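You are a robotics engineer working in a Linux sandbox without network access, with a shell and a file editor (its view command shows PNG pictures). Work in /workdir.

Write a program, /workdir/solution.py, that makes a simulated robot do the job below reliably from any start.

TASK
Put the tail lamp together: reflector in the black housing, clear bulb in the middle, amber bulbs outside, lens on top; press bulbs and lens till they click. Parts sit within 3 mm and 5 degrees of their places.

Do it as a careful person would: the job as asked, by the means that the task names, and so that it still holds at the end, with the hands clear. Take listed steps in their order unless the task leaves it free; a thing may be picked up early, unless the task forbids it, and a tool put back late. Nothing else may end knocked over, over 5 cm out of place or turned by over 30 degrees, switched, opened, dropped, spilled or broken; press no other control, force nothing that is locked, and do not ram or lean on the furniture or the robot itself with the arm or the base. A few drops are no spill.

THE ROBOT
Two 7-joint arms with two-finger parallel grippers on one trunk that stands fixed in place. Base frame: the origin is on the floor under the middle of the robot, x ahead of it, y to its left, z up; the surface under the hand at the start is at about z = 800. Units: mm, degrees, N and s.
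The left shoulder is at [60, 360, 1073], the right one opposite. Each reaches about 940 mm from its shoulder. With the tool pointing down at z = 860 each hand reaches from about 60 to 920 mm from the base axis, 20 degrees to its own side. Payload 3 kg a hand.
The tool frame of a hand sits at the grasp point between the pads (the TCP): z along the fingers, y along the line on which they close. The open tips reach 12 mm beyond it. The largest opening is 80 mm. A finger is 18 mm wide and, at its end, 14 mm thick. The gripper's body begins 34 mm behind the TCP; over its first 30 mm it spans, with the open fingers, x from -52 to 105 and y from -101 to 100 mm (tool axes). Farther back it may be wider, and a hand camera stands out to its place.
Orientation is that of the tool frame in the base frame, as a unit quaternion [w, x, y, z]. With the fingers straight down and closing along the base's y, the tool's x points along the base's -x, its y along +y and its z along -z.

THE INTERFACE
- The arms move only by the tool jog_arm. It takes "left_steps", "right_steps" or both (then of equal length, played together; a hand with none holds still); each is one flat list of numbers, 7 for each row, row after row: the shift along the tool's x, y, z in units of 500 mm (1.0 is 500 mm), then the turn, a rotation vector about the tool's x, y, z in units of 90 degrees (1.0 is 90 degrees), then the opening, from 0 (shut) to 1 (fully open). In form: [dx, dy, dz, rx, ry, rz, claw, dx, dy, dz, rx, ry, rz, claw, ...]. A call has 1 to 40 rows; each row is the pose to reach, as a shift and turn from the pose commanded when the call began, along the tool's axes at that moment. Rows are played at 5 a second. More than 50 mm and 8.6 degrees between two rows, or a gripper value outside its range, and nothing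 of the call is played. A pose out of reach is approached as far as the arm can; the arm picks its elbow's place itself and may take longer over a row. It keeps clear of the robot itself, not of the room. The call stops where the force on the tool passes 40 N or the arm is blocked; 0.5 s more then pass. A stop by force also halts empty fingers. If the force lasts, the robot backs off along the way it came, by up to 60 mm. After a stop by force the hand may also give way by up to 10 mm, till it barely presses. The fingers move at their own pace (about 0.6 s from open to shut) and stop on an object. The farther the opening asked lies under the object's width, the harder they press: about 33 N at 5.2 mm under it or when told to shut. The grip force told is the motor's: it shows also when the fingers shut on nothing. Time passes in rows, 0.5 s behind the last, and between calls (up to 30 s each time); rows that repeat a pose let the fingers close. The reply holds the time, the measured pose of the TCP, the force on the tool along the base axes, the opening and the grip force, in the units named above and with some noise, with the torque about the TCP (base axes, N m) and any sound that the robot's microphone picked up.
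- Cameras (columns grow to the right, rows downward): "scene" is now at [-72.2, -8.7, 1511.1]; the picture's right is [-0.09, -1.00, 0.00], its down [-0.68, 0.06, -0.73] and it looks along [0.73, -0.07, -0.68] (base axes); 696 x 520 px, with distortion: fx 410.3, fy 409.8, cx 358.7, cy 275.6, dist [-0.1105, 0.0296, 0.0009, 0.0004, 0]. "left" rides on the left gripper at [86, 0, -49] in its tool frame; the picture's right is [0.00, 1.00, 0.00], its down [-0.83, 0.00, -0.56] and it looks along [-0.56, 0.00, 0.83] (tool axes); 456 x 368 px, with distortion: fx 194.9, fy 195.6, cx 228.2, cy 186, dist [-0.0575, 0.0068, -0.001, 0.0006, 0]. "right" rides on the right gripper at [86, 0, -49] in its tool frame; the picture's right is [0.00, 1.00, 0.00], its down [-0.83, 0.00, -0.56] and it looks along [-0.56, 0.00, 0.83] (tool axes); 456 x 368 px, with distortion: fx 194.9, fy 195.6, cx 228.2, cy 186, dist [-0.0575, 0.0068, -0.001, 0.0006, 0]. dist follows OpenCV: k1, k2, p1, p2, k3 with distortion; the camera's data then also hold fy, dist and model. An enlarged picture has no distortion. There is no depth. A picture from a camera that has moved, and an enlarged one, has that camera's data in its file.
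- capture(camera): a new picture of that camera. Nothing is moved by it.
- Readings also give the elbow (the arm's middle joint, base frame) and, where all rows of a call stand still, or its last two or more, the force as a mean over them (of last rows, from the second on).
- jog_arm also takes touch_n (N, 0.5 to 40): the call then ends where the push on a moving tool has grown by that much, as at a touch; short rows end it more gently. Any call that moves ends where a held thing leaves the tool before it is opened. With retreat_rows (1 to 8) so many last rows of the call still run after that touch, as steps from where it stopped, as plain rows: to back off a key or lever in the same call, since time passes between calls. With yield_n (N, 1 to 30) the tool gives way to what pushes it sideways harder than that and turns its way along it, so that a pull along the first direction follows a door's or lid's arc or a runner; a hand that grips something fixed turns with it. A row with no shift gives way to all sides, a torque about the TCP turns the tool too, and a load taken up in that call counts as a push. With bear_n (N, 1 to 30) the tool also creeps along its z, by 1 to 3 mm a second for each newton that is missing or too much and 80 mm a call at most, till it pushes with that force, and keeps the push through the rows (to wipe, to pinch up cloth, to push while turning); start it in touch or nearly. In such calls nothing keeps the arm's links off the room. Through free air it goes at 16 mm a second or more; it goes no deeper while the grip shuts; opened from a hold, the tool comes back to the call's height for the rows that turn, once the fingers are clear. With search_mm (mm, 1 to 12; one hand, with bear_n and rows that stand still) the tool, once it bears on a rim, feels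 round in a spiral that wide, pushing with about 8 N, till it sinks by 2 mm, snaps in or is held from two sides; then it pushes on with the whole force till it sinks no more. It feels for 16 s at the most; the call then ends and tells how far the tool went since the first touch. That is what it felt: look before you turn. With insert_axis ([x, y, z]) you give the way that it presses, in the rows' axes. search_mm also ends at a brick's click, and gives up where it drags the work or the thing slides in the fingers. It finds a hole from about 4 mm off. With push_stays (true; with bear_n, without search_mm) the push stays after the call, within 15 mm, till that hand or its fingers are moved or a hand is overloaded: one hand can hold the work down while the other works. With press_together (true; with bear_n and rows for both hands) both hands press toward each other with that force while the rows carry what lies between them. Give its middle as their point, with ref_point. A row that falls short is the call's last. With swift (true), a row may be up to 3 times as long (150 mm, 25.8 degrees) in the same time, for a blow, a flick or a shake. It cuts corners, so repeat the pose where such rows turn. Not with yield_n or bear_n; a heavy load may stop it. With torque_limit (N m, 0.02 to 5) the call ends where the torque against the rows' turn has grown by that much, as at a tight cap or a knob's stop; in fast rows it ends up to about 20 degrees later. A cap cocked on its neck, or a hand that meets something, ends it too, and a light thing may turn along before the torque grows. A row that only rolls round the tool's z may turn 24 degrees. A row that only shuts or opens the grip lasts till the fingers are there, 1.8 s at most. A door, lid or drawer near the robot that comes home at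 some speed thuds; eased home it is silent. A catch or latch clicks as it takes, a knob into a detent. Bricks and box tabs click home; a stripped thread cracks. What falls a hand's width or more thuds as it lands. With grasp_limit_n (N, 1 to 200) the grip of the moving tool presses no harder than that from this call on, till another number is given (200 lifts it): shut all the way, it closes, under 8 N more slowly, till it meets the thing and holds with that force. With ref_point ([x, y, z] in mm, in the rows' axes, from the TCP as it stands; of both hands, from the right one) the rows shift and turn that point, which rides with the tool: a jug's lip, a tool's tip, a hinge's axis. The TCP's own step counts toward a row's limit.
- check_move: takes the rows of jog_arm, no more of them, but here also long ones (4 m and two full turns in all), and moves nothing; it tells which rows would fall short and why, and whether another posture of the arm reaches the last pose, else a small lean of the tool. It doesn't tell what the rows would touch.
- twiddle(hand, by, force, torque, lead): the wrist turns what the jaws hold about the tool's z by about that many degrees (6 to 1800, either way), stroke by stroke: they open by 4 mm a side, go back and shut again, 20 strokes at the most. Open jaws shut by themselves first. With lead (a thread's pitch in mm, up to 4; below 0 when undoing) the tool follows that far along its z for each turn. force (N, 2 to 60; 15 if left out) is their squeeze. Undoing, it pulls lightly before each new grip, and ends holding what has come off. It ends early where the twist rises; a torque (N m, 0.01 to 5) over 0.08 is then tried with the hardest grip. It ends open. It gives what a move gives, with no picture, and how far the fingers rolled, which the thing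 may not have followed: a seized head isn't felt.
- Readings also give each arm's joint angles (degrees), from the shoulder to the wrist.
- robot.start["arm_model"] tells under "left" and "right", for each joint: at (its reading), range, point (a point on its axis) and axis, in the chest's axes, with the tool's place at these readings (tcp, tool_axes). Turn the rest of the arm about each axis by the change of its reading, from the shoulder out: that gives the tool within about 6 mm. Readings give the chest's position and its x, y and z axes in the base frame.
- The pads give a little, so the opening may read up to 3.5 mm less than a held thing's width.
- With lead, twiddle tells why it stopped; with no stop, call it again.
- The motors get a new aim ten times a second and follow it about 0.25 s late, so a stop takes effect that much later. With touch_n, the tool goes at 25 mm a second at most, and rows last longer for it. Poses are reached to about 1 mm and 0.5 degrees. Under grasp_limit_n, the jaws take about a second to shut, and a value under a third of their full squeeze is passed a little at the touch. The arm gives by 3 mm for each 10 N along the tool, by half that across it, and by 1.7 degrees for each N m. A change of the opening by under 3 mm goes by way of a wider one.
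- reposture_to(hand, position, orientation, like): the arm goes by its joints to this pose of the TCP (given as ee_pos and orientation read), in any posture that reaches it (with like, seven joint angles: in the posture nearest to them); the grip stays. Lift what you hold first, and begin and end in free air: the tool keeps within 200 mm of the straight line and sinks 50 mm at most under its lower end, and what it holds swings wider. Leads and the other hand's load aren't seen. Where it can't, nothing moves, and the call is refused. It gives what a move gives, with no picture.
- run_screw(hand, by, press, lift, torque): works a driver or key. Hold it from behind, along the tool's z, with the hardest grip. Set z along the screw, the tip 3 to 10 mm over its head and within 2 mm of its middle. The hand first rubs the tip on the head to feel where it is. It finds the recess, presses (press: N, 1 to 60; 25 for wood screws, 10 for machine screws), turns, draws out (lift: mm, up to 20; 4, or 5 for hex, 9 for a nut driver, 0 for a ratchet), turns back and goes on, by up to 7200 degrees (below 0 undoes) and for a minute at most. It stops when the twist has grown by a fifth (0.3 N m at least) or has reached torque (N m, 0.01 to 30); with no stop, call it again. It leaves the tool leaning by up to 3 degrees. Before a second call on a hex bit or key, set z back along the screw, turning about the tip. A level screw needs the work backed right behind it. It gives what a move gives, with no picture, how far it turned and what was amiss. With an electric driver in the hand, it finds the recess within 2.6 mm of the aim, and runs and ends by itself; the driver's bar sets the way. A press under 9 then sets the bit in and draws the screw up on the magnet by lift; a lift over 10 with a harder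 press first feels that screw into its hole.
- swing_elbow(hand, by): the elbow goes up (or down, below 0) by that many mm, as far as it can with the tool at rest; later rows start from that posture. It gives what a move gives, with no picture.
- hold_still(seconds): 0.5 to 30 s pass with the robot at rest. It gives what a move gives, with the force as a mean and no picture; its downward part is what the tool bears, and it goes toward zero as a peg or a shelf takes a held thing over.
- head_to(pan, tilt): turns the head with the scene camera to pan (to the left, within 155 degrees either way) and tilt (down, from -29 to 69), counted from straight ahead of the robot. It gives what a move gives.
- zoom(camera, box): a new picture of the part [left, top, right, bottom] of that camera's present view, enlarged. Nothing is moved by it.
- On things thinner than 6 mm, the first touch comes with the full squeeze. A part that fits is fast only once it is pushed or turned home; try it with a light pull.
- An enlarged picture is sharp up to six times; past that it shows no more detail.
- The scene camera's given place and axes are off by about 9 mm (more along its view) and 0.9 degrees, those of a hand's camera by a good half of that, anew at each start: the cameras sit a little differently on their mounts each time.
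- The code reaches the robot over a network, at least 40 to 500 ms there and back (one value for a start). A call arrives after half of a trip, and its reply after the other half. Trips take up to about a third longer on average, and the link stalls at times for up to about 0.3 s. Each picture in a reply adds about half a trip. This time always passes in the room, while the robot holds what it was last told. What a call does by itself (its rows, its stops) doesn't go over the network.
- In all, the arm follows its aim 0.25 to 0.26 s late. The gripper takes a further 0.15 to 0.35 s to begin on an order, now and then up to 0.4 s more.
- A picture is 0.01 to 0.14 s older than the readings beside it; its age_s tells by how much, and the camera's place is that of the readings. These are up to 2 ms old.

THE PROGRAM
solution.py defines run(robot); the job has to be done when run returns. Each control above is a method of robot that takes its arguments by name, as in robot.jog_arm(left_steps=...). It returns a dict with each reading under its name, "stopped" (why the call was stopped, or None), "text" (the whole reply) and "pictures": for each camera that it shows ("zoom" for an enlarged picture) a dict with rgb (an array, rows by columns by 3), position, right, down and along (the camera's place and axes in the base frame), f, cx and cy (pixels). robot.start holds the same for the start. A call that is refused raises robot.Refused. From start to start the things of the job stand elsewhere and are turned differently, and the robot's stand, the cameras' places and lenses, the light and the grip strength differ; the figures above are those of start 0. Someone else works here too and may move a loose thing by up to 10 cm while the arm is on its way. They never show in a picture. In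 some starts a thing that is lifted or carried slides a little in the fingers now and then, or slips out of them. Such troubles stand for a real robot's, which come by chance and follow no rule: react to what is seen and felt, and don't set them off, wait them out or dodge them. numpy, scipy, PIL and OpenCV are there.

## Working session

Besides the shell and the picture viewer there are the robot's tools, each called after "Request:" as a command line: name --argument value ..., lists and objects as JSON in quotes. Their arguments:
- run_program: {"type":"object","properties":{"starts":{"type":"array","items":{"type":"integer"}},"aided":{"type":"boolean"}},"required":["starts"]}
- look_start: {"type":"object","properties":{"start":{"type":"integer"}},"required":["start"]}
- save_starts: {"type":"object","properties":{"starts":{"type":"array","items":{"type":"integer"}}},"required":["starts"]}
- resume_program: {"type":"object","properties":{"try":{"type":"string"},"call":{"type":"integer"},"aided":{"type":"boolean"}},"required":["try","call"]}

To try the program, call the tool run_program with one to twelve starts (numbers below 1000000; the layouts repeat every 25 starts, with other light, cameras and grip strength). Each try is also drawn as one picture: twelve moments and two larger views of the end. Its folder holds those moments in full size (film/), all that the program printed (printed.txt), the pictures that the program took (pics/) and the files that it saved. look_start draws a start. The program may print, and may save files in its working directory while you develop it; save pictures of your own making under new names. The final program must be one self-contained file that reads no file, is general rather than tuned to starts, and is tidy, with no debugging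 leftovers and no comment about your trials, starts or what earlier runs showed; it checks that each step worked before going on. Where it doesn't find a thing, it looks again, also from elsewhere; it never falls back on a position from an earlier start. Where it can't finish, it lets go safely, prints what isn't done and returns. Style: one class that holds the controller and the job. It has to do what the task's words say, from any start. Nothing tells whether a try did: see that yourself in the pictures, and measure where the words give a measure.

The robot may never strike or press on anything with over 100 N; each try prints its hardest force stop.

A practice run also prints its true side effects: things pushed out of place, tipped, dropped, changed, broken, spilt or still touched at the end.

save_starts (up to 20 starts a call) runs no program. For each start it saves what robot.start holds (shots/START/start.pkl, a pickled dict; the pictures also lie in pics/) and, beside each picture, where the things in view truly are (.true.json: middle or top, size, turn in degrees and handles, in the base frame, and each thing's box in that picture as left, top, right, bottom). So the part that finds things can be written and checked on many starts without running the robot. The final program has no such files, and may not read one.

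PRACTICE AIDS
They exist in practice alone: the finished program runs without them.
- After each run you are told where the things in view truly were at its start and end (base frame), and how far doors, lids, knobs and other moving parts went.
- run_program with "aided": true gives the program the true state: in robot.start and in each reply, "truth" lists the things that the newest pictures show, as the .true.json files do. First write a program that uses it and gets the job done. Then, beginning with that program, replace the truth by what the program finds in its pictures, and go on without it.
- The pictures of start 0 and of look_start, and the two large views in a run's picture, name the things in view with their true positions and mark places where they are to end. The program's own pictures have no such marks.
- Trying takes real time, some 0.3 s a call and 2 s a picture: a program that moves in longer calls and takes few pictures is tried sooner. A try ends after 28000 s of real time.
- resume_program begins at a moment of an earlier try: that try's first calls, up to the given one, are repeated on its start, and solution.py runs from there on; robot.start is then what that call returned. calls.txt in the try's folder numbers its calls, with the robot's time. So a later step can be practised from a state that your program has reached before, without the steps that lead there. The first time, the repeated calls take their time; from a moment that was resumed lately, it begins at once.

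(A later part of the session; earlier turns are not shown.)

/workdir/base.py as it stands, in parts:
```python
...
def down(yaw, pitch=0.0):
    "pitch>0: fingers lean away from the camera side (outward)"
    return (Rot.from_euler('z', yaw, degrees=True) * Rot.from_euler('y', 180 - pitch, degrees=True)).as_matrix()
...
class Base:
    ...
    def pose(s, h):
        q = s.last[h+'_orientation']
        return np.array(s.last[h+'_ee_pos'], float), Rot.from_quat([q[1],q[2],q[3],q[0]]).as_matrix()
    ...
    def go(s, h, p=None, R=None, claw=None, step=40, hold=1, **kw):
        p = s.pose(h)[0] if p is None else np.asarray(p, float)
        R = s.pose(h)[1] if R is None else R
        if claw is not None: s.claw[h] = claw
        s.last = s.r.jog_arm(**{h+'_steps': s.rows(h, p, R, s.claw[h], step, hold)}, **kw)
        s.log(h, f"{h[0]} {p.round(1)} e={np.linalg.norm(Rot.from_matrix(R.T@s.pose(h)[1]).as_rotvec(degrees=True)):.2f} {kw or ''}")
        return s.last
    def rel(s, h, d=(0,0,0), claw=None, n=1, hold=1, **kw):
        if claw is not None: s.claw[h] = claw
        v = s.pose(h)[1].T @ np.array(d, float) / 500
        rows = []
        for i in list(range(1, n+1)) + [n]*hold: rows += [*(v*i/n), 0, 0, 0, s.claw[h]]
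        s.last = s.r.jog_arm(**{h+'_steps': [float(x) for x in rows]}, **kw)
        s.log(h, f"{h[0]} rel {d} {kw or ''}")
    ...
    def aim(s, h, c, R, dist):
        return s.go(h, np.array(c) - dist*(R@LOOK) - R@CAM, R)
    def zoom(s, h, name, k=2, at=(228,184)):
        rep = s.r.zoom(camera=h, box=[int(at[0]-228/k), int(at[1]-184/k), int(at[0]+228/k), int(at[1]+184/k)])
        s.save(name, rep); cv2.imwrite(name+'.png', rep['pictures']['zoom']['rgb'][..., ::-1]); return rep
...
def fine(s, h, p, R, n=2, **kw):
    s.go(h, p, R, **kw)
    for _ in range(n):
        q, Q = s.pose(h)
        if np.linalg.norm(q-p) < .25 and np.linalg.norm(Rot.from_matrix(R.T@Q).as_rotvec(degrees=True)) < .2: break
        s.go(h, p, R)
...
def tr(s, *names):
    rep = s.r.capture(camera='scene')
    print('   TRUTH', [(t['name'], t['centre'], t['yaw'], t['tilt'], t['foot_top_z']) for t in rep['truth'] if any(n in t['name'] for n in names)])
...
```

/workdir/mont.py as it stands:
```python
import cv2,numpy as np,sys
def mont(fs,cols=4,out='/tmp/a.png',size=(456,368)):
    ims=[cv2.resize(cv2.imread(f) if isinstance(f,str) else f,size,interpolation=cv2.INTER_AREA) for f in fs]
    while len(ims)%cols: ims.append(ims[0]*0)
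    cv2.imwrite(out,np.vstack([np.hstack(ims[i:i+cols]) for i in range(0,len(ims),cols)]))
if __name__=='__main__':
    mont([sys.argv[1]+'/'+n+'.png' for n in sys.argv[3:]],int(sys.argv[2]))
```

View /tmp/a.png

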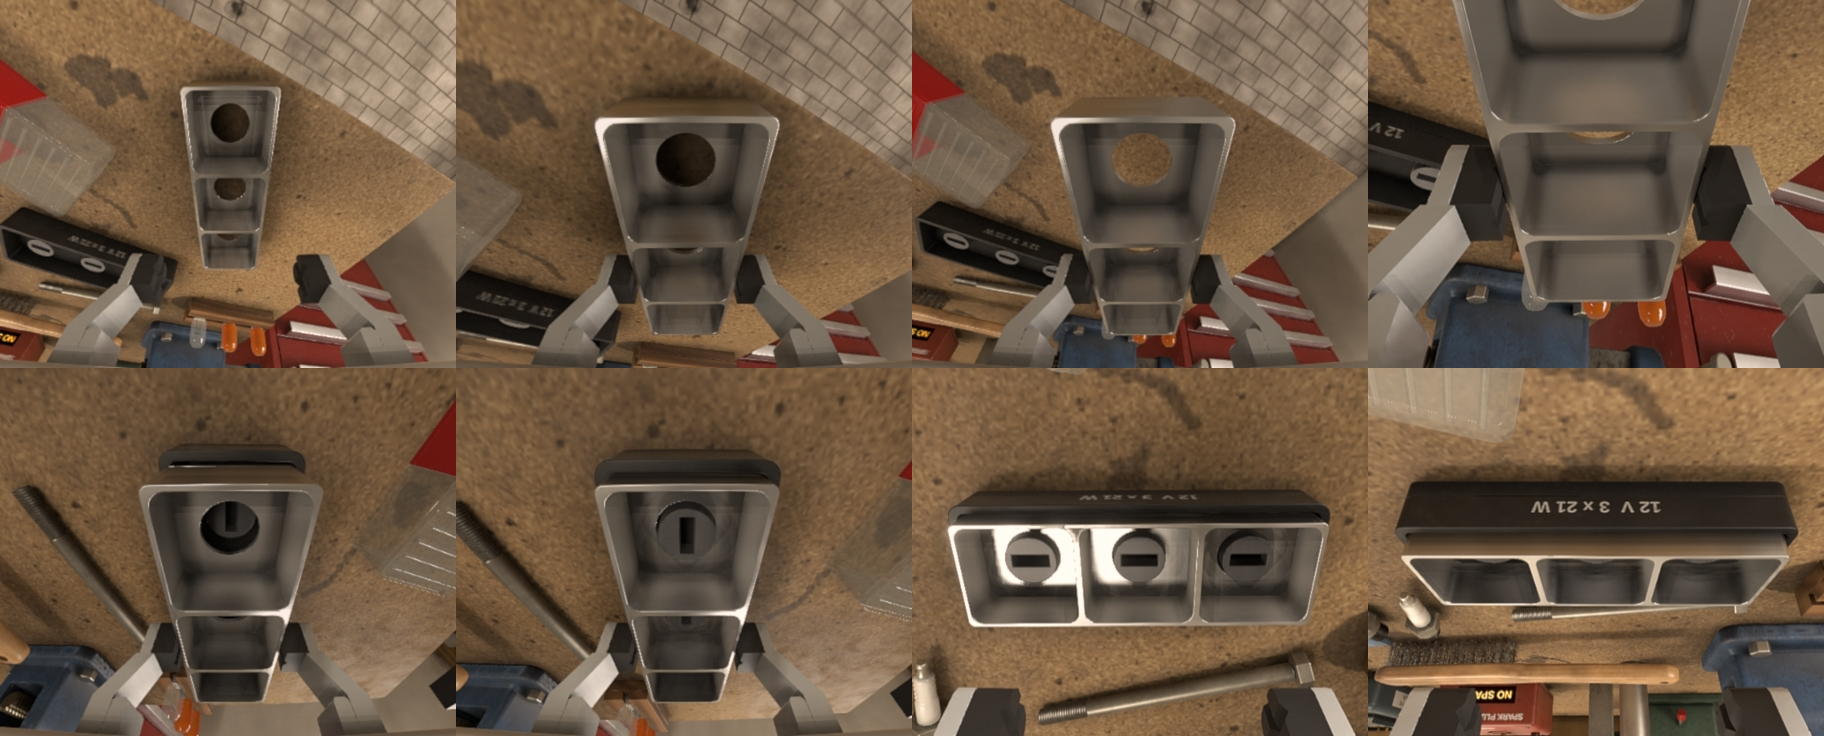

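Request:
run_program --starts '[0]'

```text
start 0: the program ran to its end; ended at 41 s after 43 calls; force stops 0; side effects: none; picture: runs/007_start0/film.png
truly, at the start (base frame, mm): tail lamp housing middle [746.0, -118.0, 812.0], turned -94.0 degrees; lamp reflector middle [610.0, -29.0, 813.0], turned -155.0 degrees; amber bulb middle [812.0, 66.0, 830.0], turned -88.0 degrees; clear bulb middle [813.0, 22.0, 830.0], turned -88.0 degrees; amber bulb middle [810.0, 110.0, 830.0], turned -88.0 degrees; tail lamp lens middle [612.0, -200.0, 815.0], turned -112.0 degrees; bulb block middle [812.0, 66.0, 809.0], turned -88.0 degrees; used spark plug middle [840.0, -251.0, 810.0], turned -102.0 degrees; new spark plug middle [840.0, -303.0, 810.0], turned -82.0 degrees; long engine bolt middle [839.0, -110.0, 808.0], turned -80.0 degrees
truly, at the end (base frame, mm): tail lamp housing middle [746.0, -118.0, 812.0], turned -94.0 degrees; lamp reflector middle [610.0, -29.0, 813.0], turned -155.0 degrees; amber bulb middle [812.0, 66.0, 830.0], turned -88.0 degrees; clear bulb middle [813.0, 22.0, 830.0], turned -88.0 degrees; amber bulb middle [810.0, 110.0, 830.0], turned -88.0 degrees; tail lamp lens middle [612.0, -200.0, 815.0], turned -112.0 degrees; long engine bolt middle [839.0, -110.0, 808.0], turned -80.0 degrees; used spark plug middle [840.0, -251.0, 810.0], turned -102.0 degrees; new spark plug middle [840.0, -303.0, 810.0], turned -82.0 degrees; wire brush middle [930.0, -200.0, 820.0], turned -87.0 degrees; bulb block middle [812.0, 66.0, 809.0], turned -88.0 degrees; blue rag middle [866.0, -392.0, 803.0], its own corners [[794.0, -336.0, 803.0], [814.0, -464.0, 803.0], [940.0, -448.0, 805.0], [921.0, -320.0, 804.0]],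 100% lying open; drive boss middle [1020.0, -100.0, 837.0], turned -90.0 degrees; vice jaw middle [950.0, 144.0, 868.0], slid to 36.0 (shut 0.0, open 60.0); vice handle middle [950.0, 153.0, 852.0], turned to 3240.0 degrees (shut 0.0, open 5400.0); spark plug tester button middle [1072.0, -306.0, 863.0], slid to -0.0 (shut 0.0, open 3.0)
truly, parts that move: battery pack latch turns from 0 (shut) to 14 (open) degrees: -0 at the start, -0 to -0 on the way, -0 at the end; vice jaw slides from 0 (shut) to 60 (open) mm: 36 at the start, 36 to 36 on the way, 36 at the end; vice handle turns from 0 (shut) to 5400 (open) degrees: 3240 at the start, 3240 to 3240 on the way, 3240 at the end; spark plug tester button slides from 0 (shut) to 3 (open) mm: -0 at the start, -0 to -0 on the way, -0 at the end
-150.4  900.3] rot [0. 0. 0.]
[1, 0, 0] 1 0 {} err [ 0.2 -0.2  0.1] pos [ 701.3 -150.6  900.4] rot [0. 0. 0.]
[-1, 0, 0] 1 0 {} err [ 0.   1.4 -0.3] pos [ 700.3 -149.2  900.1] rot [0. 0. 0.]
[1, 0, 0] 1 0 {} err [-0.9  0.   0.2] pos [ 700.4 -149.2  900.3] rot [0. 0. 0.]
[-1, 0, 0] 1 0 {} err [-0.4 -0.3 -0.3] pos [ 699.  -149.5  900. ] rot [0. 0. 0.]
[3, 0, 0] 1 0 {} err [0.  0.7 0.7] pos [ 702.  -148.8  900.7] rot [0. 0. 0.]
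[-3, 0, 0] 1 0 {} err [ 0.4 -1.3 -0.5] pos [ 699.4 -150.1  900.2] rot [0. 0. 0.]
[3, 0, 0] 1 0 {} err [ 0.3 -0.2  0.2] pos [ 702.7 -150.3  900.4] rot [0. 0. 0.]
[-3, 0, 0] 1 0 {} err [0.  0.3 0.2] pos [ 699.7 -150.   900.6] rot [0. 0. 0.]
[10, 0, 0] 1 0 {} err [ 0.4 -0.2 -0.9] pos [ 710.1 -150.2  899.7] rot [0.   0.11 0.  ]
[-10, 0, 0] 1 0 {} err [-0.4 -0.6  0. ] pos [ 699.7 -150.8  899.7] rot [0. 0. 0.]
[10, 0, 0] 1 0 {} err [ 0.  -0.2  0.3] pos [ 709.7 -151.   900. ] rot [0.   0.11 0.  ]
[-10, 0, 0] 1 0 {} err [0.  0.2 0. ] pos [ 699.7 -150.8  900. ] rot [0. 0. 0.]
[0, 0, -1] 1 0 {} err [0.4 1.2 0. ] pos [ 700.1 -149.6  899. ] rot [0. 0. 0.]
[0, 0, -1] 1 0 {} err [ 1.1 -0.2  0.4] pos [ 701.2 -149.8  898.4] rot [0. 0. 0.]
[0, 0, -1] 1 0 {} err [-0.9 -0.4 -0.7] pos [ 700.3 -150.2  896.7] rot [0. 0. 0.]
[0, 0, -1] 1 0 {} err [ 0.   0.3 -0.2] pos [ 700.3 -149.9  895.5] rot [0. 0. 0.]
[0, 0, -1] 1 0 {} err [-0.2  0.   0.1] pos [ 700.1 -149.9  894.6] rot [0. 0. 0.]
[0, 0, -1] 1 0 {} err [ 0.  -0.1 -0.3] pos [ 700.1 -150.   893.3] rot [0. 0. 0.]
[0, 0, 1] 1 4 {} err [0.2 0.  0.1] pos [ 700.3 -150.   894.4] rot [0. 0. 0.]
[0, 0, 1] 1 4 {} err [0.  0.  0.2] pos [ 700.3 -150.   895.6] rot [0. 0. 0.]
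[0, 0, 1] 1 4 {} err [-0.1 -0.1  0.2] pos [ 700.2 -150.1  896.8] rot [0. 0. 0.]
[0, 0, 1] 1 4 {} err [-0.1 -0.2  0.4] pos [ 700.1 -150.3  898.2] rot [0. 0. 0.]
[0, 0, -5] 5 0 {'touch_n': 3} err [0.7 0.3 0.3] pos [ 700.8 -150.   893.5] rot [0. 0. 0.]
[0, 0, -5] 5 0 {'touch_n': 3} err [-0.9  0.3  0.1] pos [ 699.9 -149.7  888.6] rot [0. 0. 0.]
[0, 0, -5] 5 0 {'touch_n': 3} err [ 0.7  0.6 -0.4] pos [ 700.6 -149.1  883.2] rot [0. 0. 0.]
[0, 0, -5] 5 0 {'touch_n': 3} err [-0.6 -1.4 -1.3] pos [ 700.  -150.5  876.9] rot [0.   0.11 0.  ]
[0.5, 0, 0] 1 0 {} err [0.2 0.2 0.4] pos [ 700.7 -150.3  877.3] rot [0. 0. 0.]
[0.5, 0, 0] 1 0 {} err [-0.5  0.1  0.2] pos [ 700.7 -150.2  877.5] rot [0. 0. 0.]
[0.5, 0, 0] 1 0 {} err [ 0.8 -0.2  0.1] pos [ 702.  -150.4  877.6] rot [0. 0. 0.]
[0.5, 0, 0] 1 0 {} err [-0.5  1.1  0.1] pos [ 702.  -149.3  877.7] rot [0. 0. 0.]
```

```bash
cd /workdir; head -14 runs/007_start0/printed.txt | cut -c1-170
cat base.py > solution.py; cat >> solution.py <<'E'

def run(robot):
    b = Base(robot)
    h='right'
    b.go('right', [700,-150,900], down(0))
    cmd=np.zeros(3)
    def mv(d,n=1,hold=0,rz=0,**kw):
        nonlocal cmd
        v = down(0).T @ np.array(d, float) / 500
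        rows = []
        for i in list(range(1, n+1)) + [n]*hold: rows += [*(v*i/n), 0, 0, rz*i/n/90, 1]
        b.last = robot.jog_arm(right_steps=[float(x) for x in rows], **kw)
        cmd=cmd+d
        return np.r_[b.pose(h)[0]-cmd-[700,-150,900], Rot.from_matrix(b.pose(h)[1]@down(0).T).as_rotvec(degrees=True)]
    for name,d,n,hold,kw in [('h0',2,1,0,{}),('h1',2,1,1,{}),('h4',2,1,4,{}),('n8',2,8,0,{}),('tiny',.2,1,0,{}),('small',.45,1,0,{}),('touch',2,1,0,{'touch_n':5}),('yield',2,1,0,{'yield_n':5})]:
        E=np.array([mv(np.array([0,0,d*(-1)**k]),n,hold,**kw) for k in range(10)])
        print(name,'mean',E.mean(0).round(2),'std',E.std(0).round(2)); print('   ',E[:,0].round(1),E[:,1].round(1))
    E=np.array([mv(np.zeros(3),1,0,rz=.3*(-1)**k) for k in range(10)]); print(E.round(2))
E
```

```text
2.2 r [ 700. -150.  900.] e=0.11  -> [701.1, -150.4, 898.8] F [-0.1, -0.4, 0.4] M [0.02, 0.0, -0.04] op 79.7 0.1 q4 97.5  
[0, 0, 0] 1 0 {} err [ 0.  -0.1  0.3] pos [ 701.1 -150.5  899.1] rot [0. 0. 0.]
[0, 0, 0] 1 0 {} err [0. 0. 0.] pos [ 701.1 -150.5  899.1] rot [0. 0. 0.]
[0, 0, 0] 1 0 {} err [0. 0. 0.] pos [ 701.1 -150.5  899.1] rot [0. 0. 0.]
[0, 0, 0] 1 0 {} err [0. 0. 0.] pos [ 701.1 -150.5  899.1] rot [0. 0. 0.]
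[0.1, 0, 0] 1 0 {} err [-0.1  0.   0. ] pos [ 701.1 -150.5  899.1] rot [0. 0. 0.]
[-0.1, 0, 0] 1 0 {} err [0.1 0.  0. ] pos [ 701.1 -150.5  899.1] rot [0. 0. 0.]
[0.1, 0, 0] 1 0 {} err [-0.1  0.   0. ] pos [ 701.1 -150.5  899.1] rot [0. 0. 0.]
[-0.1, 0, 0] 1 0 {} err [0.1 0.  0. ] pos [ 701.1 -150.5  899.1] rot [0. 0. 0.]
[0.3, 0, 0] 1 0 {} err [-0.2  0.1  1. ] pos [ 701.2 -150.4  900.1] rot [0. 0. 0.]
[-0.3, 0, 0] 1 0 {} err [-0.9  0.   0.2] pos [ 700.  -150.4  900.3] rot [0. 0. 0.]
[0.3, 0, 0] 1 0 {} err [-0.2  0.   0.1] pos [ 700.1 -150.4  900.4] rot [0. 0. 0.]
[-0.3, 0, 0] 1 0 {} err [ 0.3  0.  -0.1] pos [ 700.1 -150.4  900.3] rot [0. 0. 0.]
[1, 0, 0] 1 0 {} err [ 0.2 -0.2  0.1] pos [ 701.3 -150.6  900.4] rot [0. 0. 0.]
```

Request:
run_program --starts '[0]' --aided true

```text
start 0: the program ran to its end; ended at 96 s after 91 calls; force stops 0; side effects: none; picture: runs/008_start0/film.png
truly, at the start (base frame, mm): tail lamp housing middle [746.0, -118.0, 812.0], turned -94.0 degrees; lamp reflector middle [610.0, -29.0, 813.0], turned -155.0 degrees; amber bulb middle [812.0, 66.0, 830.0], turned -88.0 degrees; clear bulb middle [813.0, 22.0, 830.0], turned -88.0 degrees; amber bulb middle [810.0, 110.0, 830.0], turned -88.0 degrees; tail lamp lens middle [612.0, -200.0, 815.0], turned -112.0 degrees; bulb block middle [812.0, 66.0, 809.0], turned -88.0 degrees; used spark plug middle [840.0, -251.0, 810.0], turned -102.0 degrees; new spark plug middle [840.0, -303.0, 810.0], turned -82.0 degrees; long engine bolt middle [839.0, -110.0, 808.0], turned -80.0 degrees
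truly, at the end (base frame, mm): tail lamp housing middle [746.0, -118.0, 812.0], turned -94.0 degrees; lamp reflector middle [610.0, -29.0, 813.0], turned -155.0 degrees; amber bulb middle [812.0, 66.0, 830.0], turned -88.0 degrees; clear bulb middle [813.0, 22.0, 830.0], turned -88.0 degrees; amber bulb middle [810.0, 110.0, 830.0], turned -88.0 degrees; tail lamp lens middle [612.0, -200.0, 815.0], turned -112.0 degrees; long engine bolt middle [839.0, -110.0, 808.0], turned -80.0 degrees; used spark plug middle [840.0, -251.0, 810.0], turned -102.0 degrees; new spark plug middle [840.0, -303.0, 810.0], turned -82.0 degrees; wire brush middle [930.0, -200.0, 820.0], turned -87.0 degrees; bulb block middle [812.0, 66.0, 809.0], turned -88.0 degrees; blue rag middle [866.0, -392.0, 803.0], its own corners [[794.0, -336.0, 803.0], [814.0, -464.0, 803.0], [940.0, -448.0, 805.0], [921.0, -320.0, 804.0]], 100% lying open; drive boss middle [1020.0, -100.0, 837.0], turned -90.0 degrees; battery pack latch middle [844.0, -500.0, 831.0], turned to -0.0 degrees (shut 0.0, open 14.0); vice jaw middle [950.0, 144.0, 868.0], slid to 36.0 (shut 0.0, open 60.0); vice handle middle [950.0, 153.0, 852.0], turned to 3240.0 degrees (shut 0.0, open 5400.0)
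truly, parts that move: battery pack latch turns from 0 (shut) to 14 (open) degrees: -0 at the start, -0 to -0 on the way, -0 at the end; vice jaw slides from 0 (shut) to 60 (open) mm: 36 at the start, 36 to 36 on the way, 36 at the end; vice handle turns from 0 (shut) to 5400 (open) degrees: 3240 at the start, 3240 to 3240 on the way, 3240 at the end
2.2 r [ 700. -150.  900.] e=0.11  -> [701.1, -150.6, 898.8] F [-0.1, -0.4, 0.3] M [0.02, 0.0, -0.04] op 79.7 0.1 q4 97.5  
h0 mean [ 0.28 -0.31 -0.06  0.    0.    0.  ] std [0.59 0.44 0.51 0.   0.   0.  ]
    [ 1.1 -0.6 -0.6 -0.3  0.6  0.8  0.5  0.8  0.6 -0.1] [-0.7 -0.9 -0.7  0.4 -0.7  0.2  0.1  0.  -0.6 -0.2]
h1 mean [-0.21  0.27  0.5   0.    0.    0.  ] std [0.46 0.53 0.31 0.   0.   0.  ]
    [ 0.4  0.3  0.2  0.4 -0.6 -0.7 -0.8 -0.6 -0.4 -0.3] [-0.4 -0.3 -0.2  0.7  0.9  0.8  0.8  0.8 -0.2 -0.2]
h4 mean [ 0.05 -0.16 -0.08  0.    0.    0.  ] std [0.23 0.1  0.35 0.   0.   0.  ]
    [-0.1 -0.3 -0.4  0.3  0.2  0.3  0.   0.2  0.1  0.2] [-0.3 -0.2  0.   0.  -0.1 -0.3 -0.2 -0.1 -0.2 -0.2]
n8 mean [-0.16  0.02  0.13  0.    0.    0.  ] std [0.43 0.54 0.38 0.   0.   0.  ]
    [-0.2 -0.2  0.1 -0.3 -0.6  0.5  0.2 -0.8 -0.7  0.4] [ 0.8 -0.1  1.  -0.2  0.1 -0.2 -0.2  0.4 -0.7 -0.7]
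tiny mean [0.51 0.07 0.32 0.   0.   0.  ] std [0.25 0.6  0.49 0.   0.   0.  ]
    [0.3 0.8 0.7 0.7 0.8 0.2 0.2 0.2 0.7 0.5] [-0.7  0.7  0.6  0.6  0.6 -0.5 -0.5 -0.5  0.8 -0.4]
small mean [-0.15 -0.51  0.36  0.    0.    0.  ] std [0.5  0.08 0.41 0.   0.   0.  ]
    [ 0.5 -0.6 -0.5 -0.4 -0.4 -0.4 -0.4  0.7  0.6 -0.6] [-0.6 -0.5 -0.5 -0.5 -0.5 -0.5 -0.5 -0.6 -0.6 -0.3]
touch mean [-0.28  0.07  0.2   0.    0.    0.  ] std [0.32 0.53 0.31 0.   0.   0.  ]
    [-0.7 -0.5 -0.7 -0.4 -0.6 -0.2  0.1  0.1  0.   0.1] [-0.5 -0.3 -0.5  0.5 -0.4 -0.3  1.   0.7  0.   0.5]
yield mean [-0.47  0.21  0.44  0.    0.    0.  ] std [0.19 0.07 0.34 0.   0.   0.  ]
    [ 0.  -0.7 -0.5 -0.4 -0.6 -0.6 -0.3 -0.5 -0.6 -0.5] [0.2 0.3 0.2 0.3 0.2 0.2 0.3 0.2 0.1 0.1]
[[-0.4  0.1  0.8  0.   0.   0. ]
 [-0.4  0.1  0.8  0.   0.   0. ]
 [-0.4  0.1  0.8  0.   0.   0. ]
 [-0.4  0.1  0.8  0.   0.   0. ]
 [-0.4  0.1  0.8  0.   0.   0. ]
 [-0.4  0.1  0.8  0.   0.   0. ]
 [-0.4  0.1  0.8  0.   0.   0. ]
 [ 0.7  0.2 -0.2  0.   0.   0. ]
 [ 0.6  0.1  0.8  0.   0.   0. ]
 [-0.6 -0.9  0.7  0.   0.   0. ]]
```

```bash
cd /workdir; cat base.py > solution.py; cat >> solution.py <<'E'

def run(robot):
    b = Base(robot)
    h='right'
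    b.go('right', [700,-150,900], down(0))
    cmd=np.zeros(3); rng=np.random.default_rng(0); yaw=0
    def mv(d,n=1,hold=0,rz=0,**kw):
        nonlocal cmd,yaw
        v = down(yaw).T @ np.array(d, float) / 500
        rows = []
        for i in list(range(1, n+1)) + [n]*hold: rows += [*(v*i/n), 0, 0, rz*i/n/90, 1]
        b.last = robot.jog_arm(right_steps=[float(x) for x in rows], **kw)
        cmd=cmd+d; yaw-=rz
        return np.r_[b.pose(h)[0]-cmd-[700,-150,900], Rot.from_matrix(b.pose(h)[1]@down(yaw).T).as_rotvec(degrees=True)]
    for hold in (0,2,3,4,6,10,20):
        E=np.array([mv(rng.normal(0,10,3)-cmd,2,hold,rz=rng.normal(0,3)+yaw) for k in range(12)])
        print(hold,'mean',E.mean(0).round(2),'rms',np.sqrt((E**2).mean(0)).round(2), 'max', abs(E).max(0).round(1))
    for k in range(3):
        print(mv(rng.normal(0,10,3)-cmd,2,0).round(1)[:3], [tuple(float(x) for x in mv(np.zeros(3),1,5).round(1)[:3]) for j in range(3)])
E
```

```text
(no output)
```

Request:
run_program --starts '[0]' --aided true

```text
start 0: the program ran to its end; ended at 210 s after 97 calls; force stops 0; side effects: none; picture: runs/009_start0/film.png
truly, at the start (base frame, mm): tail lamp housing middle [746.0, -118.0, 812.0], turned -94.0 degrees; lamp reflector middle [610.0, -29.0, 813.0], turned -155.0 degrees; amber bulb middle [812.0, 66.0, 830.0], turned -88.0 degrees; clear bulb middle [813.0, 22.0, 830.0], turned -88.0 degrees; amber bulb middle [810.0, 110.0, 830.0], turned -88.0 degrees; tail lamp lens middle [612.0, -200.0, 815.0], turned -112.0 degrees; bulb block middle [812.0, 66.0, 809.0], turned -88.0 degrees; used spark plug middle [840.0, -251.0, 810.0], turned -102.0 degrees; new spark plug middle [840.0, -303.0, 810.0], turned -82.0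 degrees; long engine bolt middle [839.0, -110.0, 808.0], turned -80.0 degrees
truly, at the end (base frame, mm): tail lamp housing middle [746.0, -118.0, 812.0], turned -94.0 degrees; lamp reflector middle [610.0, -29.0, 813.0], turned -155.0 degrees; amber bulb middle [812.0, 66.0, 830.0], turned -88.0 degrees; clear bulb middle [813.0, 22.0, 830.0], turned -88.0 degrees; amber bulb middle [810.0, 110.0, 830.0], turned -88.0 degrees; tail lamp lens middle [612.0, -200.0, 815.0], turned -112.0 degrees; long engine bolt middle [839.0, -110.0, 808.0], turned -80.0 degrees; used spark plug middle [840.0, -251.0, 810.0], turned -102.0 degrees; new spark plug middle [840.0, -303.0, 810.0], turned -82.0 degrees; wire brush middle [930.0, -200.0, 820.0], turned -87.0 degrees; bulb block middle [812.0, 66.0, 809.0], turned -88.0 degrees; blue rag middle [866.0, -392.0, 803.0], its own corners [[794.0, -336.0, 803.0], [814.0, -464.0, 803.0], [940.0, -448.0, 805.0], [921.0, -320.0, 804.0]], 100% lying open; drive boss middle [1020.0, -100.0, 837.0], turned -90.0 degrees; vice jaw middle [950.0, 144.0, 868.0], slid to 36.0 (shut 0.0, open 60.0); vice handle middle [950.0, 153.0, 852.0], turned to 3240.0 degrees (shut 0.0, open 5400.0); spark plug tester button middle [1072.0, -306.0, 863.0], slid to -0.0 (shut 0.0, open 3.0)
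truly, parts that move: battery pack latch turns from 0 (shut) to 14 (open) degrees: -0 at the start, -0 to -0 on the way, -0 at the end; vice jaw slides from 0 (shut) to 60 (open) mm: 36 at the start, 36 to 36 on the way, 36 at the end; vice handle turns from 0 (shut) to 5400 (open) degrees: 3240 at the start, 3240 to 3240 on the way, 3240 at the end; spark plug tester button slides from 0 (shut) to 3 (open) mm: -0 at the start, -0 to -0 on the way, -0 at the end
2.2 r [ 700. -150.  900.] e=0.11  -> [701.0, -150.9, 898.7] F [-0.1, -0.4, 0.4] M [0.02, 0.0, -0.04] op 79.7 0.1 q4 97.6  
0 mean [-0.14 -0.65  0.2   0.    0.1  -0.02] rms [0.75 0.9  0.62 0.   0.12 0.16] max [1.4 1.8 0.9 0.  0.2 0.3]
2 mean [-0.28  0.04  0.18 -0.01 -0.    0.  ] rms [0.55 0.78 0.56 0.04 0.14 0.14] max [0.9 1.4 1.4 0.1 0.2 0.2]
3 mean [ 0.49  0.28 -0.17  0.01 -0.09 -0.07] rms [0.91 0.65 0.69 0.06 0.14 0.16] max [1.8 1.3 1.1 0.1 0.2 0.3]
4 mean [ 0.29  0.05  0.12  0.11  0.15 -0.04] rms [0.7  0.67 0.72 0.11 0.17 0.15] max [1.6 1.2 1.7 0.1 0.2 0.2]
6 mean [ 0.34 -0.46  0.29  0.13 -0.04 -0.02] rms [0.9  0.64 0.93 0.14 0.1  0.13] max [1.4 1.6 2.4 0.2 0.1 0.3]
10 mean [-0.25 -0.06 -0.25  0.13 -0.04  0.02] rms [0.9  0.96 0.64 0.15 0.08 0.17] max [1.5 1.8 1.  0.2 0.2 0.3]
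20 mean [ 0.37  0.08 -0.16  0.02  0.09  0.01] rms [0.59 0.69 0.8  0.05 0.1  0.1 ] max [1.1 1.1 1.8 0.1 0.1 0.2]
[-0.   0.6 -0.9] [(-0.2, 0.6, -0.8), (-0.2, 0.6, -0.8), (-0.2, 0.6, -0.8)]
[ 0.2 -0.2  0.9] [(0.4, -0.1, 0.2), (0.4, -0.1, 0.3), (0.4, -0.1, 0.3)]
[ 0.1 -1.3 -1.3] [(0.1, -1.3, -0.9), (0.1, -1.3, -0.9), (0.1, -1.3, -0.9)]
```

```bash
cd /workdir; cat base.py > solution.py; cat >> solution.py <<'E'

def run(robot):
    b = Base(robot)
    b.go('right', [500,-330,1000], down(0))
    R = down(-15,20); c = np.array([811.8,66,0])
    b.go('left', [700,100,950], down(-15,20), claw=.4)
    b.fine('left', c+[0,0,890], R, n=1)
    b.zoom('left','pre',2,(228,270))
    tip = c+[0,0,835+3]
    b.go('left', tip-12*R[:,2], R)
    b.zoom('left','pre2',3,(228,290))
    b.rel('left', claw=0, hold=0, grasp_limit_n=15)
    b.zoom('left','grip',3,(228,290))
    b.rel('left', (0,0,60), n=3)
    b.zoom('left','lift',3,(228,290))
    b.tr('amber')
    P=np.array([560,60,1000])
    b.go('left', P, down(-15,20))
    b.tr('amber')
    b.aim('right', P-[0,0,10], down(75,55), 260)
    b.zoom('right','side',4)
    b.aim('right', P-[0,0,10], down(30,55), 260)
    b.zoom('right','side2',4)
    b.go('left', P, down(-75,20))
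    b.aim('right', P-[0,0,10], down(105,55), 260)
    b.zoom('right','front',4)
    b.zoom('right','front2',1.5)
    b.tr('amber')
E
```

```text
(no output)
```

Request:
resume_program --try "runs/006_start0" --call 36 --aided true

```text
start 0: the program ran to its end; ended at 60 s after 23 calls; force stops 0; side effects: lamp bulb left is still touched; picture: runs/010_start0/film.png
truly, at the start (base frame, mm): tail lamp housing middle [746.0, -118.0, 812.0], turned -94.0 degrees; lamp reflector middle [610.0, -29.0, 813.0], turned -155.0 degrees; amber bulb middle [812.0, 66.0, 830.0], turned -88.0 degrees; clear bulb middle [813.0, 22.0, 830.0], turned -88.0 degrees; amber bulb middle [810.0, 110.0, 830.0], turned -88.0 degrees; tail lamp lens middle [612.0, -200.0, 815.0], turned -112.0 degrees; bulb block middle [812.0, 66.0, 809.0], turned -88.0 degrees; used spark plug middle [840.0, -251.0, 810.0], turned -102.0 degrees; new spark plug middle [840.0, -303.0, 810.0], turned -82.0 degrees; long engine bolt middle [839.0, -110.0, 808.0], turned -80.0 degrees
truly, at the end (base frame, mm): tail lamp housing middle [747.0, -120.0, 812.0], turned -94.0 degrees; lamp reflector middle [747.0, -120.0, 821.0], turned -94.0 degrees; amber bulb middle [559.0, 55.0, 981.0], turned -149.0 degrees; clear bulb middle [813.0, 22.0, 830.0], turned -88.0 degrees; amber bulb middle [810.0, 110.0, 830.0], turned -88.0 degrees; tail lamp lens middle [612.0, -200.0, 815.0], turned -112.0 degrees; bulb block middle [811.0, 66.0, 809.0], turned -88.0 degrees; long engine bolt middle [839.0, -110.0, 808.0], turned -80.0 degrees; used spark plug middle [840.0, -251.0, 810.0], turned -102.0 degrees; new spark plug middle [840.0, -303.0, 810.0], turned -82.0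 degrees; wire brush middle [930.0, -200.0, 820.0], turned -87.0 degrees; vice jaw middle [950.0, 144.0, 868.0], slid to 36.0 (shut 0.0, open 60.0); vice handle middle [950.0, 153.0, 852.0], turned to 3240.0 degrees (shut 0.0, open 5400.0)
truly, parts that move: vice jaw slides from 0 (shut) to 60 (open) mm: 36 at the start, 36 to 36 on the way, 36 at the end; vice handle turns from 0 (shut) to 5400 (open) degrees: 3240 at the start, 3240 to 3240 on the way, 3240 at the end; spark plug tester button slides from 0 (shut) to 3 (open) mm: -0 at the start, -0 to -0 on the way, -0 at the end; battery pack latch turns from 0 (shut) to 14 (open) degrees: -0 at the start, -0 to -0 on the way, -0 at the end
36.6 r [ 500. -330. 1000.] e=0.47  -> [500.1, -332.7, 999.6] F [0.6, 0.0, 0.1] M [0.0, 0.01, -0.05] op 64.5 0.0 q4 144.5  
39.4 l [700. 100. 950.] e=0.17  -> [701.3, 99.9, 948.4] F [0.1, 0.4, -0.6] M [-0.03, -0.02, -0.04] op 31.7 0.1 q4 109.4  
41.0 l [811.8  66.  890. ] e=0.32  -> [812.7, 68.6, 890.7] F [0.3, -0.3, 0.4] M [-0.01, -0.01, -0.01] op 31.7 0.1 q4 75.8  
41.9 l [811.8  66.  890. ] e=0.49  -> [811.6, 65.9, 889.7] F [0.4, 0.9, -0.1] M [-0.01, 0.01, -0.03] op 31.7 0.0 q4 76.1  
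43.2 l [807.8  67.1 849.3] e=0.20  -> [808.1, 65.7, 848.0] F [0.5, 0.7, -0.4] M [0.0, 0.05, 0.0] op 31.7 0.1 q4 76.1  
44.9 l rel (0, 0, 0) {'grasp_limit_n': 15} -> [808.4, 65.8, 849.2] F [0.3, 0.4, 0.2] M [0.02, 0.02, -0.03] op 19.0 12.9 q4 76.2  {'left_mean force': [-0.07, -0.21, 0.11], 'right_mean force': [-0.14, -0.05, 0.01]}
46.4 l rel (0, 0, 60)  -> [808.3, 67.2, 909.6] F [-0.3, -0.2, 0.0] M [0.0, 0.03, -0.03] op 19.0 13.6 q4 77.5  
   TRUTH [('amber bulb', [812.0, 66.0, 891.0], -89.0, 1, [870.0, 912.0]), ('amber bulb', [810.0, 110.0, 830.0], -88.0, 0, [810.0, 851.0])]
48.7 l [ 560.   60. 1000.] e=0.19  -> [561.5, 61.7, 999.8] F [-0.4, 0.3, 0.3] M [-0.01, -0.02, -0.02] op 19.0 13.7 q4 131.3  
   TRUTH [('amber bulb', [565.0, 61.0, 981.0], -90.0, 1, [960.0, 1002.0]), ('amber bulb', [810.0, 110.0, 830.0], -88.0, 0, [810.0, 851.0])]
52.0 r [ 515.9 -104.7 1036. ] e=0.15  -> [517.2, -105.8, 1034.4] F [-0.4, 0.0, 0.1] M [-0.01, 0.03, 0.07] op 64.5 0.0 q4 142.4  
54.5 r [ 412.4  -25.2 1036. ] e=0.40  -> [411.0, -21.7, 1037.8] F [0.8, 0.7, 0.5] M [-0.03, 0.0, 0.0] op 64.5 0.1 q4 138.8  
57.0 l [ 560.   60. 1000.] e=0.33  -> [557.5, 58.8, 1000.1] F [0.6, 0.0, -0.5] M [-0.02, 0.0, 0.02] op 19.0 12.6 q4 127.3  
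59.8 r [ 604.1 -104.7 1036. ] e=0.46  -> [604.2, -107.2, 1037.6] F [0.0, -1.3, 0.0] M [0.03, 0.01, -0.01] op 64.5 0.0 q4 112.4  
   TRUTH [('amber bulb', [559.0, 55.0, 981.0], -149.0, 1, [961.0, 1002.0]), ('amber bulb', [810.0, 110.0, 830.0], -88.0, 0, [810.0, 851.0])]
```

```bash
cd /workdir; python3 mont.py runs/010_start0 4 pre pre2 grip lift side side2 front front2; tail -3 runs/010_start0/calls.txt;  grep -n jog runs/010_start0/calls.txt | sed -n 27,40p
```

```text
57 59.8 s zoom
58 59.9 s zoom
59 60.0 s capture
39:39 41.0 s jog_arm
40:40 41.9 s jog_arm
42:42 43.2 s jog_arm
44:44 44.9 s jog_arm
46:46 46.4 s jog_arm
49:49 48.7 s jog_arm
51:51 52.0 s jog_arm
53:53 54.5 s jog_arm
55:55 57.0 s jog_arm
56:56 59.8 s jog_arm
```

View /tmp/a.png

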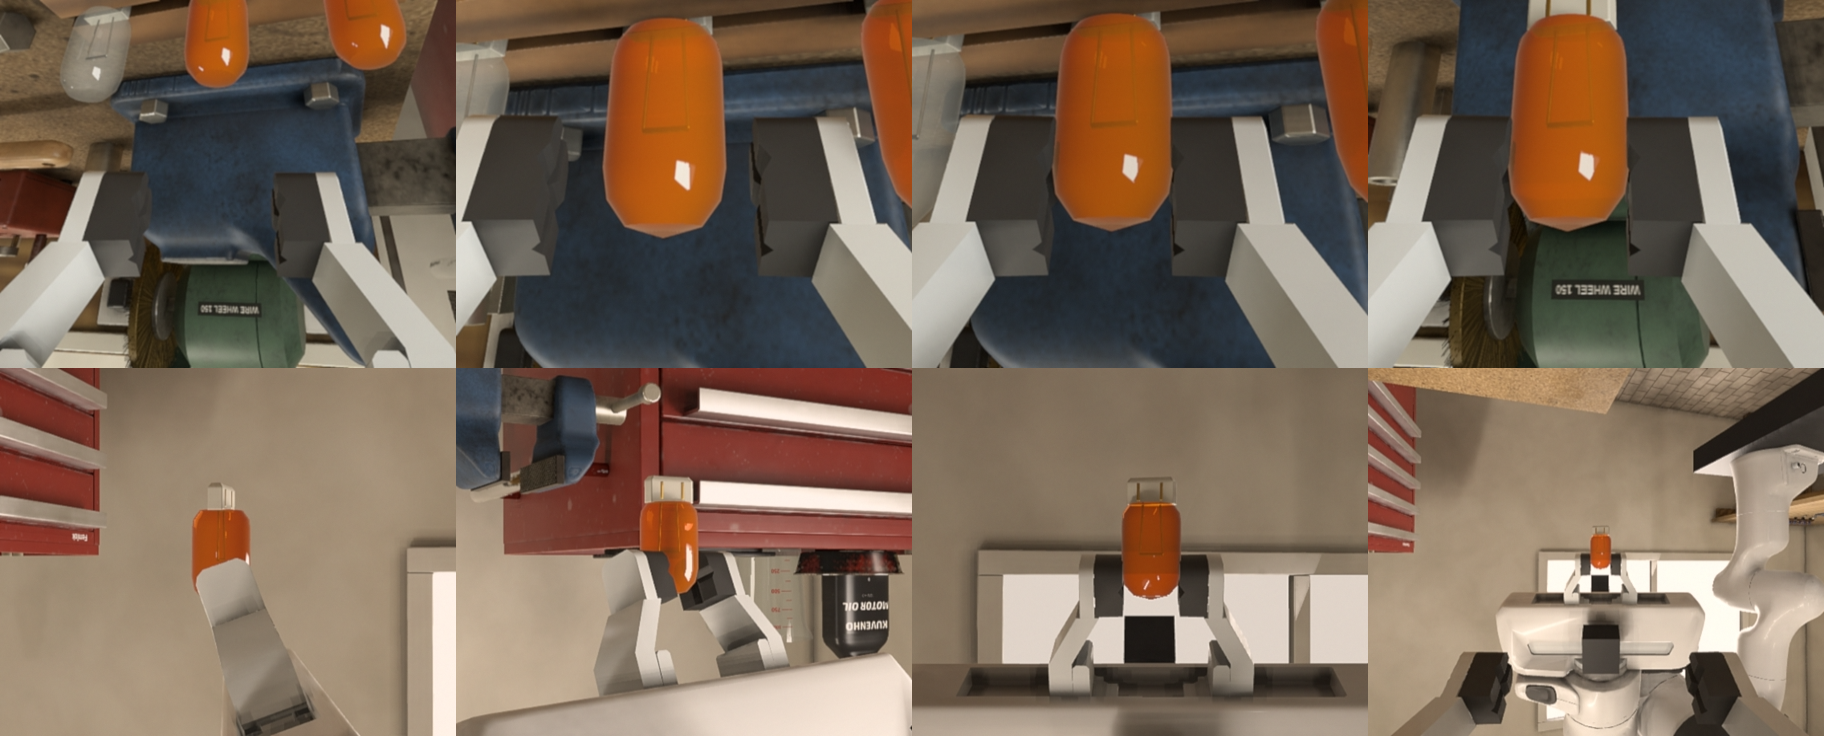

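```bash
cd /workdir; cat base.py > solution.py; cat >> solution.py <<'E'

def run(robot):
    b = Base(robot); b.claw['left']=0
    foot = down(-15,20).T @ (np.array([811.9,64.9,810])-[808.4,65.8,849.2])
    R = down(-20.5,20); S = np.array([750.5,-70,817])
    b.go('left', S+[0,0,50]-R@foot, R)
    b.zoom('left','a',2,(228,230))
    b.fine('left', S+[0,0,4]-R@foot, R)
    b.zoom('left','b',2,(228,230))
    b.tr('amber','housing')
    for i in range(4):
        b.rel('left', (0,0,-3), touch_n=3, n=3, hold=2)
        b.tr('amber','housing')
    b.zoom('left','c',2,(228,230))
    for i in range(3):
        b.rel('left', (0,0,-2), n=2, hold=2)
        b.tr('amber','housing')
    b.zoom('left','d',2,(228,230))
E
```

```text
(no output)
```

Request:
resume_program --try "runs/010_start0" --call 46 --aided true

```text
start 0: the program ran to its end; ended at 63 s after 23 calls; force stops 0; side effects: lamp reflector is still touched; lamp bulb left is still touched; picture: runs/011_start0/film.png
truly, at the start (base frame, mm): tail lamp housing middle [746.0, -118.0, 812.0], turned -94.0 degrees; lamp reflector middle [610.0, -29.0, 813.0], turned -155.0 degrees; amber bulb middle [812.0, 66.0, 830.0], turned -88.0 degrees; clear bulb middle [813.0, 22.0, 830.0], turned -88.0 degrees; amber bulb middle [810.0, 110.0, 830.0], turned -88.0 degrees; tail lamp lens middle [612.0, -200.0, 815.0], turned -112.0 degrees; bulb block middle [812.0, 66.0, 809.0], turned -88.0 degrees; used spark plug middle [840.0, -251.0, 810.0], turned -102.0 degrees; new spark plug middle [840.0, -303.0, 810.0], turned -82.0 degrees; long engine bolt middle [839.0, -110.0, 808.0], turned -80.0 degrees
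truly, at the end (base frame, mm): tail lamp housing middle [746.0, -120.0, 812.0], turned -93.0 degrees; lamp reflector middle [747.0, -120.0, 822.0], turned -93.0 degrees; amber bulb middle [749.0, -70.0, 829.0], turned -95.0 degrees; amber bulb middle [810.0, 110.0, 830.0], turned -88.0 degrees; tail lamp lens middle [612.0, -200.0, 815.0], turned -112.0 degrees; long engine bolt middle [839.0, -110.0, 808.0], turned -80.0 degrees; bulb block middle [811.0, 66.0, 809.0], turned -88.0 degrees; used spark plug middle [840.0, -251.0, 810.0], turned -102.0 degrees; wire brush middle [930.0, -200.0, 820.0], turned -87.0 degrees; new spark plug middle [840.0, -303.0, 810.0], turned -82.0 degrees; drive boss middle [1020.0, -100.0, 837.0], turned -90.0 degrees; vice jaw middle [950.0, 144.0, 868.0], slid to 36.0 (shut 0.0, open 60.0); vice handle middle [950.0, 153.0, 852.0], turned to 3240.0 degrees (shut 0.0, open 5400.0); blue rag middle [866.0, -392.0, 803.0], its own corners [[794.0, -336.0, 803.0], [814.0, -464.0, 803.0], [940.0, -448.0, 805.0], [921.0, -320.0, 804.0]], 100% lying open; square steel bar offcut middle [1120.0, -140.0, 837.0], turned -90.0 degrees; spark plug tester button middle [1072.0, -306.0, 863.0], slid to -0.0 (shut 0.0, open 3.0)
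truly, parts that move: vice jaw slides from 0 (shut) to 60 (open) mm: 36 at the start, 36 to 36 on the way, 36 at the end; vice handle turns from 0 (shut) to 5400 (open) degrees: 3240 at the start, 3240 to 3240 on the way, 3240 at the end; spark plug tester button slides from 0 (shut) to 3 (open) mm: -0 at the start, -0 to -0 on the way, -0 at the end
, [747.0, -120.0, 812.0], -94.0, 0, [800.0, 824.0]), ('amber bulb', [749.0, -70.0, 836.0], -95.0, 1, [815.0, 857.0]), ('amber bulb', [810.0, 110.0, 830.0], -88.0, 0, [810.0, 851.0])]
56.3 l rel (0, 0, -3) {'touch_n': 3} -> [745.1, -68.4, 851.5] F [-0.7, 0.3, -0.1] M [-0.01, 0.0, 0.0] op 19.0 13.2 q4 74.1  {'left_mean force': [0.55, 0.3, -0.24], 'right_mean force': [-0.1, -0.06, 0.0]}
   TRUTH [('tail lamp housing', [745.0, -120.0, 812.0], -93.0, 0, [800.0, 824.0]), ('amber bulb', [748.0, -70.0, 833.0], -95.0, 1, [812.0, 854.0]), ('amber bulb', [810.0, 110.0, 830.0], -88.0, 0, [810.0, 851.0])]
57.9 l rel (0, 0, -3) {'touch_n': 3} -> [745.8, -68.6, 848.6] F [1.0, 0.1, 0.3] M [0.03, -0.01, -0.01] op 19.0 13.0 q4 73.8 stopped in row 4 (left hand): the force on the tool changed by as much as was asked; the commanded pose now lies on the row's line, as far along as the tool got {'stopped in row 4 (left hand)': "the force on the tool changed by as much as was asked; the commanded pose now lies on the row's line, as far along as the tool got"}
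   TRUTH [('tail lamp housing', [746.0, -120.0, 812.0], -93.0, 0, [800.0, 824.0]), ('amber bulb', [749.0, -70.0, 830.0], -95.0, 1, [809.0, 851.0]), ('amber bulb', [810.0, 110.0, 830.0], -88.0, 0, [810.0, 851.0])]
59.4 l rel (0, 0, -2)  -> [745.5, -68.6, 848.3] F [1.4, -0.2, 2.6] M [0.02, -0.04, 0.0] op 19.0 13.3 q4 74.0  {'left_mean force': [1.59, 0.11, 2.89], 'right_mean force': [-0.13, -0.06, 0.08]}
   TRUTH [('tail lamp housing', [746.0, -120.0, 812.0], -93.0, 0, [800.0, 824.0]), ('amber bulb', [749.0, -70.0, 830.0], -95.0, 1, [809.0, 851.0]), ('amber bulb', [810.0, 110.0, 830.0], -88.0, 0, [810.0, 851.0])]
60.9 l rel (0, 0, -2)  -> [745.5, -68.7, 848.1] F [0.4, 0.3, 5.6] M [0.09, -0.05, -0.03] op 19.0 13.2 q4 74.1  {'left_mean force': [0.76, 0.56, 6.19], 'right_mean force': [-0.37, -0.18, -0.19]}
   TRUTH [('tail lamp housing', [746.0, -120.0, 812.0], -93.0, 0, [800.0, 824.0]), ('amber bulb', [749.0, -70.0, 830.0], -95.0, 1, [809.0, 850.0]), ('amber bulb', [810.0, 110.0, 830.0], -88.0, 0, [810.0, 851.0])]
62.4 l rel (0, 0, -2)  -> [746.2, -68.7, 847.3] F [-1.7, 1.3, 7.5] M [0.25, -0.07, 0.01] op 19.0 13.1 q4 73.7  {'left_mean force': [-2.04, 1.88, 8.33], 'right_mean force': [0.15, 0.22, -0.39], 'heard': 'snap'}
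   TRUTH [('tail lamp housing', [746.0, -120.0, 812.0], -93.0, 0, [800.0, 824.0]), ('amber bulb', [749.0, -70.0, 829.0], -95.0, 1, [808.0, 849.0]), ('amber bulb', [810.0, 110.0, 830.0], -88.0, 0, [810.0, 851.0])]
```

```bash
cd /workdir; head -9 runs/011_start0/printed.txt | cut -c1-230; python3 mont.py runs/011_start0 4 a b c d
cat base.py > solution.py; cat >> solution.py <<'E'

def run(robot):
    b = Base(robot); b.claw['left']=0
    b.rel('left', (0,0,3))
    b.rel('left', claw=.4, hold=0)
    b.rel('left', (0,0,60), n=3)
    b.tr('amber','housing','reflector')
    b.go('left', [450,330,1000], down(0))
    R = down(68); c = np.array([612,-200,0])
    b.go('right', c+[0,0,900], R, claw=1)
    b.zoom('right','a',1.3)
    b.fine('right', c+[0,0,825], R, n=1)
    b.rel('right', claw=0, hold=0, grasp_limit_n=20)
    b.zoom('right','b',1.3)
    b.rel('right', (0,0,60), n=3)
    b.tr('lens')
    P=np.array([560,-60,1050])
    b.go('right', P, down(90,60))
    b.aim('left', P+[0,10,0], down(-90,55), 300)
    b.zoom('left','u1',2.5)
    b.go('right', P, down(30,0))
    b.zoom('left','u2',2.5)
    R=down(87); H=np.array([746,-120,0])
    b.go('left', [450,330,1000], down(0))
    b.go('right', H+[0,0,900], R)
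    b.zoom('right','c',1.3)
    b.fine('right', H+[0,0,825+38], R)
    b.zoom('right','d',1.3)
    b.tr('lens','housing')
    for i in range(7):
        b.rel('right', (0,0,-3), n=3, hold=2)
        b.tr('lens','housing')
        if 'heard' in b.last or b.last['right_wrist_force'][2]>25: break
    b.zoom('right','e',1.3)
    b.rel('right', claw=1, hold=0)
    b.rel('right', (0,0,60), n=3)
    b.aim('right', H+[0,0,820], down(-4,25),190); b.zoom('right','f',2)
E
```

```text
48.1 l [747.1 -68.8 906.2] e=0.31  -> [750.3, -68.5, 906.5] F [0.0, 0.1, -0.4] M [0.02, 0.0, 0.0] op 19.0 12.9 q4 73.4  
49.3 l [747.1 -68.8 860.2] e=0.45  -> [746.3, -70.0, 859.9] F [0.9, -0.1, -0.5] M [-0.02, 0.01, 0.01] op 19.0 13.0 q4 74.2  
50.3 l [747.1 -68.8 860.2] e=0.25  -> [746.4, -68.5, 860.7] F [0.3, -0.9, -0.2] M [0.01, 0.0, -0.02] op 19.0 12.9 q4 73.8  
51.2 l [747.1 -68.8 860.2] e=0.32  -> [746.4, -69.2, 860.8] F [-0.2, 0.2, -0.8] M [0.01, 0.01, -0.02] op 19.0 12.9 q4 73.9  
   TRUTH [('tail lamp housing', [747.0, -120.0, 812.0], -94.0, 0, [800.0, 824.0]), ('amber bulb', [750.0, -71.0, 842.0], -95.0, 1, [821.0, 863.0]), ('amber bulb', [810.0, 110.0, 830.0], -88.0, 0, [810.0, 851.0])]
53.0 l rel (0, 0, -3) {'touch_n': 3} -> [745.6, -68.4, 857.7] F [-0.1, 0.3, 0.1] M [0.0, 0.05, 0.0] op 19.0 12.6 q4 74.2  {'left_mean force': [0.19, 0.28, -0.26], 'right_mean force': [0.08, 0.23, 0.0]}
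   TRUTH [('tail lamp housing', [747.0, -120.0, 812.0], -94.0, 0, [800.0, 824.0]), ('amber bulb', [749.0, -70.0, 839.0], -95.0, 1, [818.0, 860.0]), ('amber bulb', [810.0, 110.0, 830.0], -88.0, 0, [810.0, 851.0])]
54.7 l rel (0, 0, -3) {'touch_n': 3} -> [746.0, -68.4, 854.7] F [1.1, -0.3, 0.6] M [0.02, -0.06, 0.0] op 19.0 13.0 q4 74.1  {'left_mean force': [0.65, -0.13, 0.64], 'right_mean force': [0.16, -0.25, 0.25]}
   TRUTH [('tail lamp housing', [747.0, -120.0, 812.0], -94.0, 0, [800.0, 824.0]), ('amber bulb', [749.0, -70.0, 836.0], -95.0, 1, [815.0, 857.0]), ('amber bulb', [810.0, 110.0, 830.0], -88.0, 0, [810.0, 851.0])]
```

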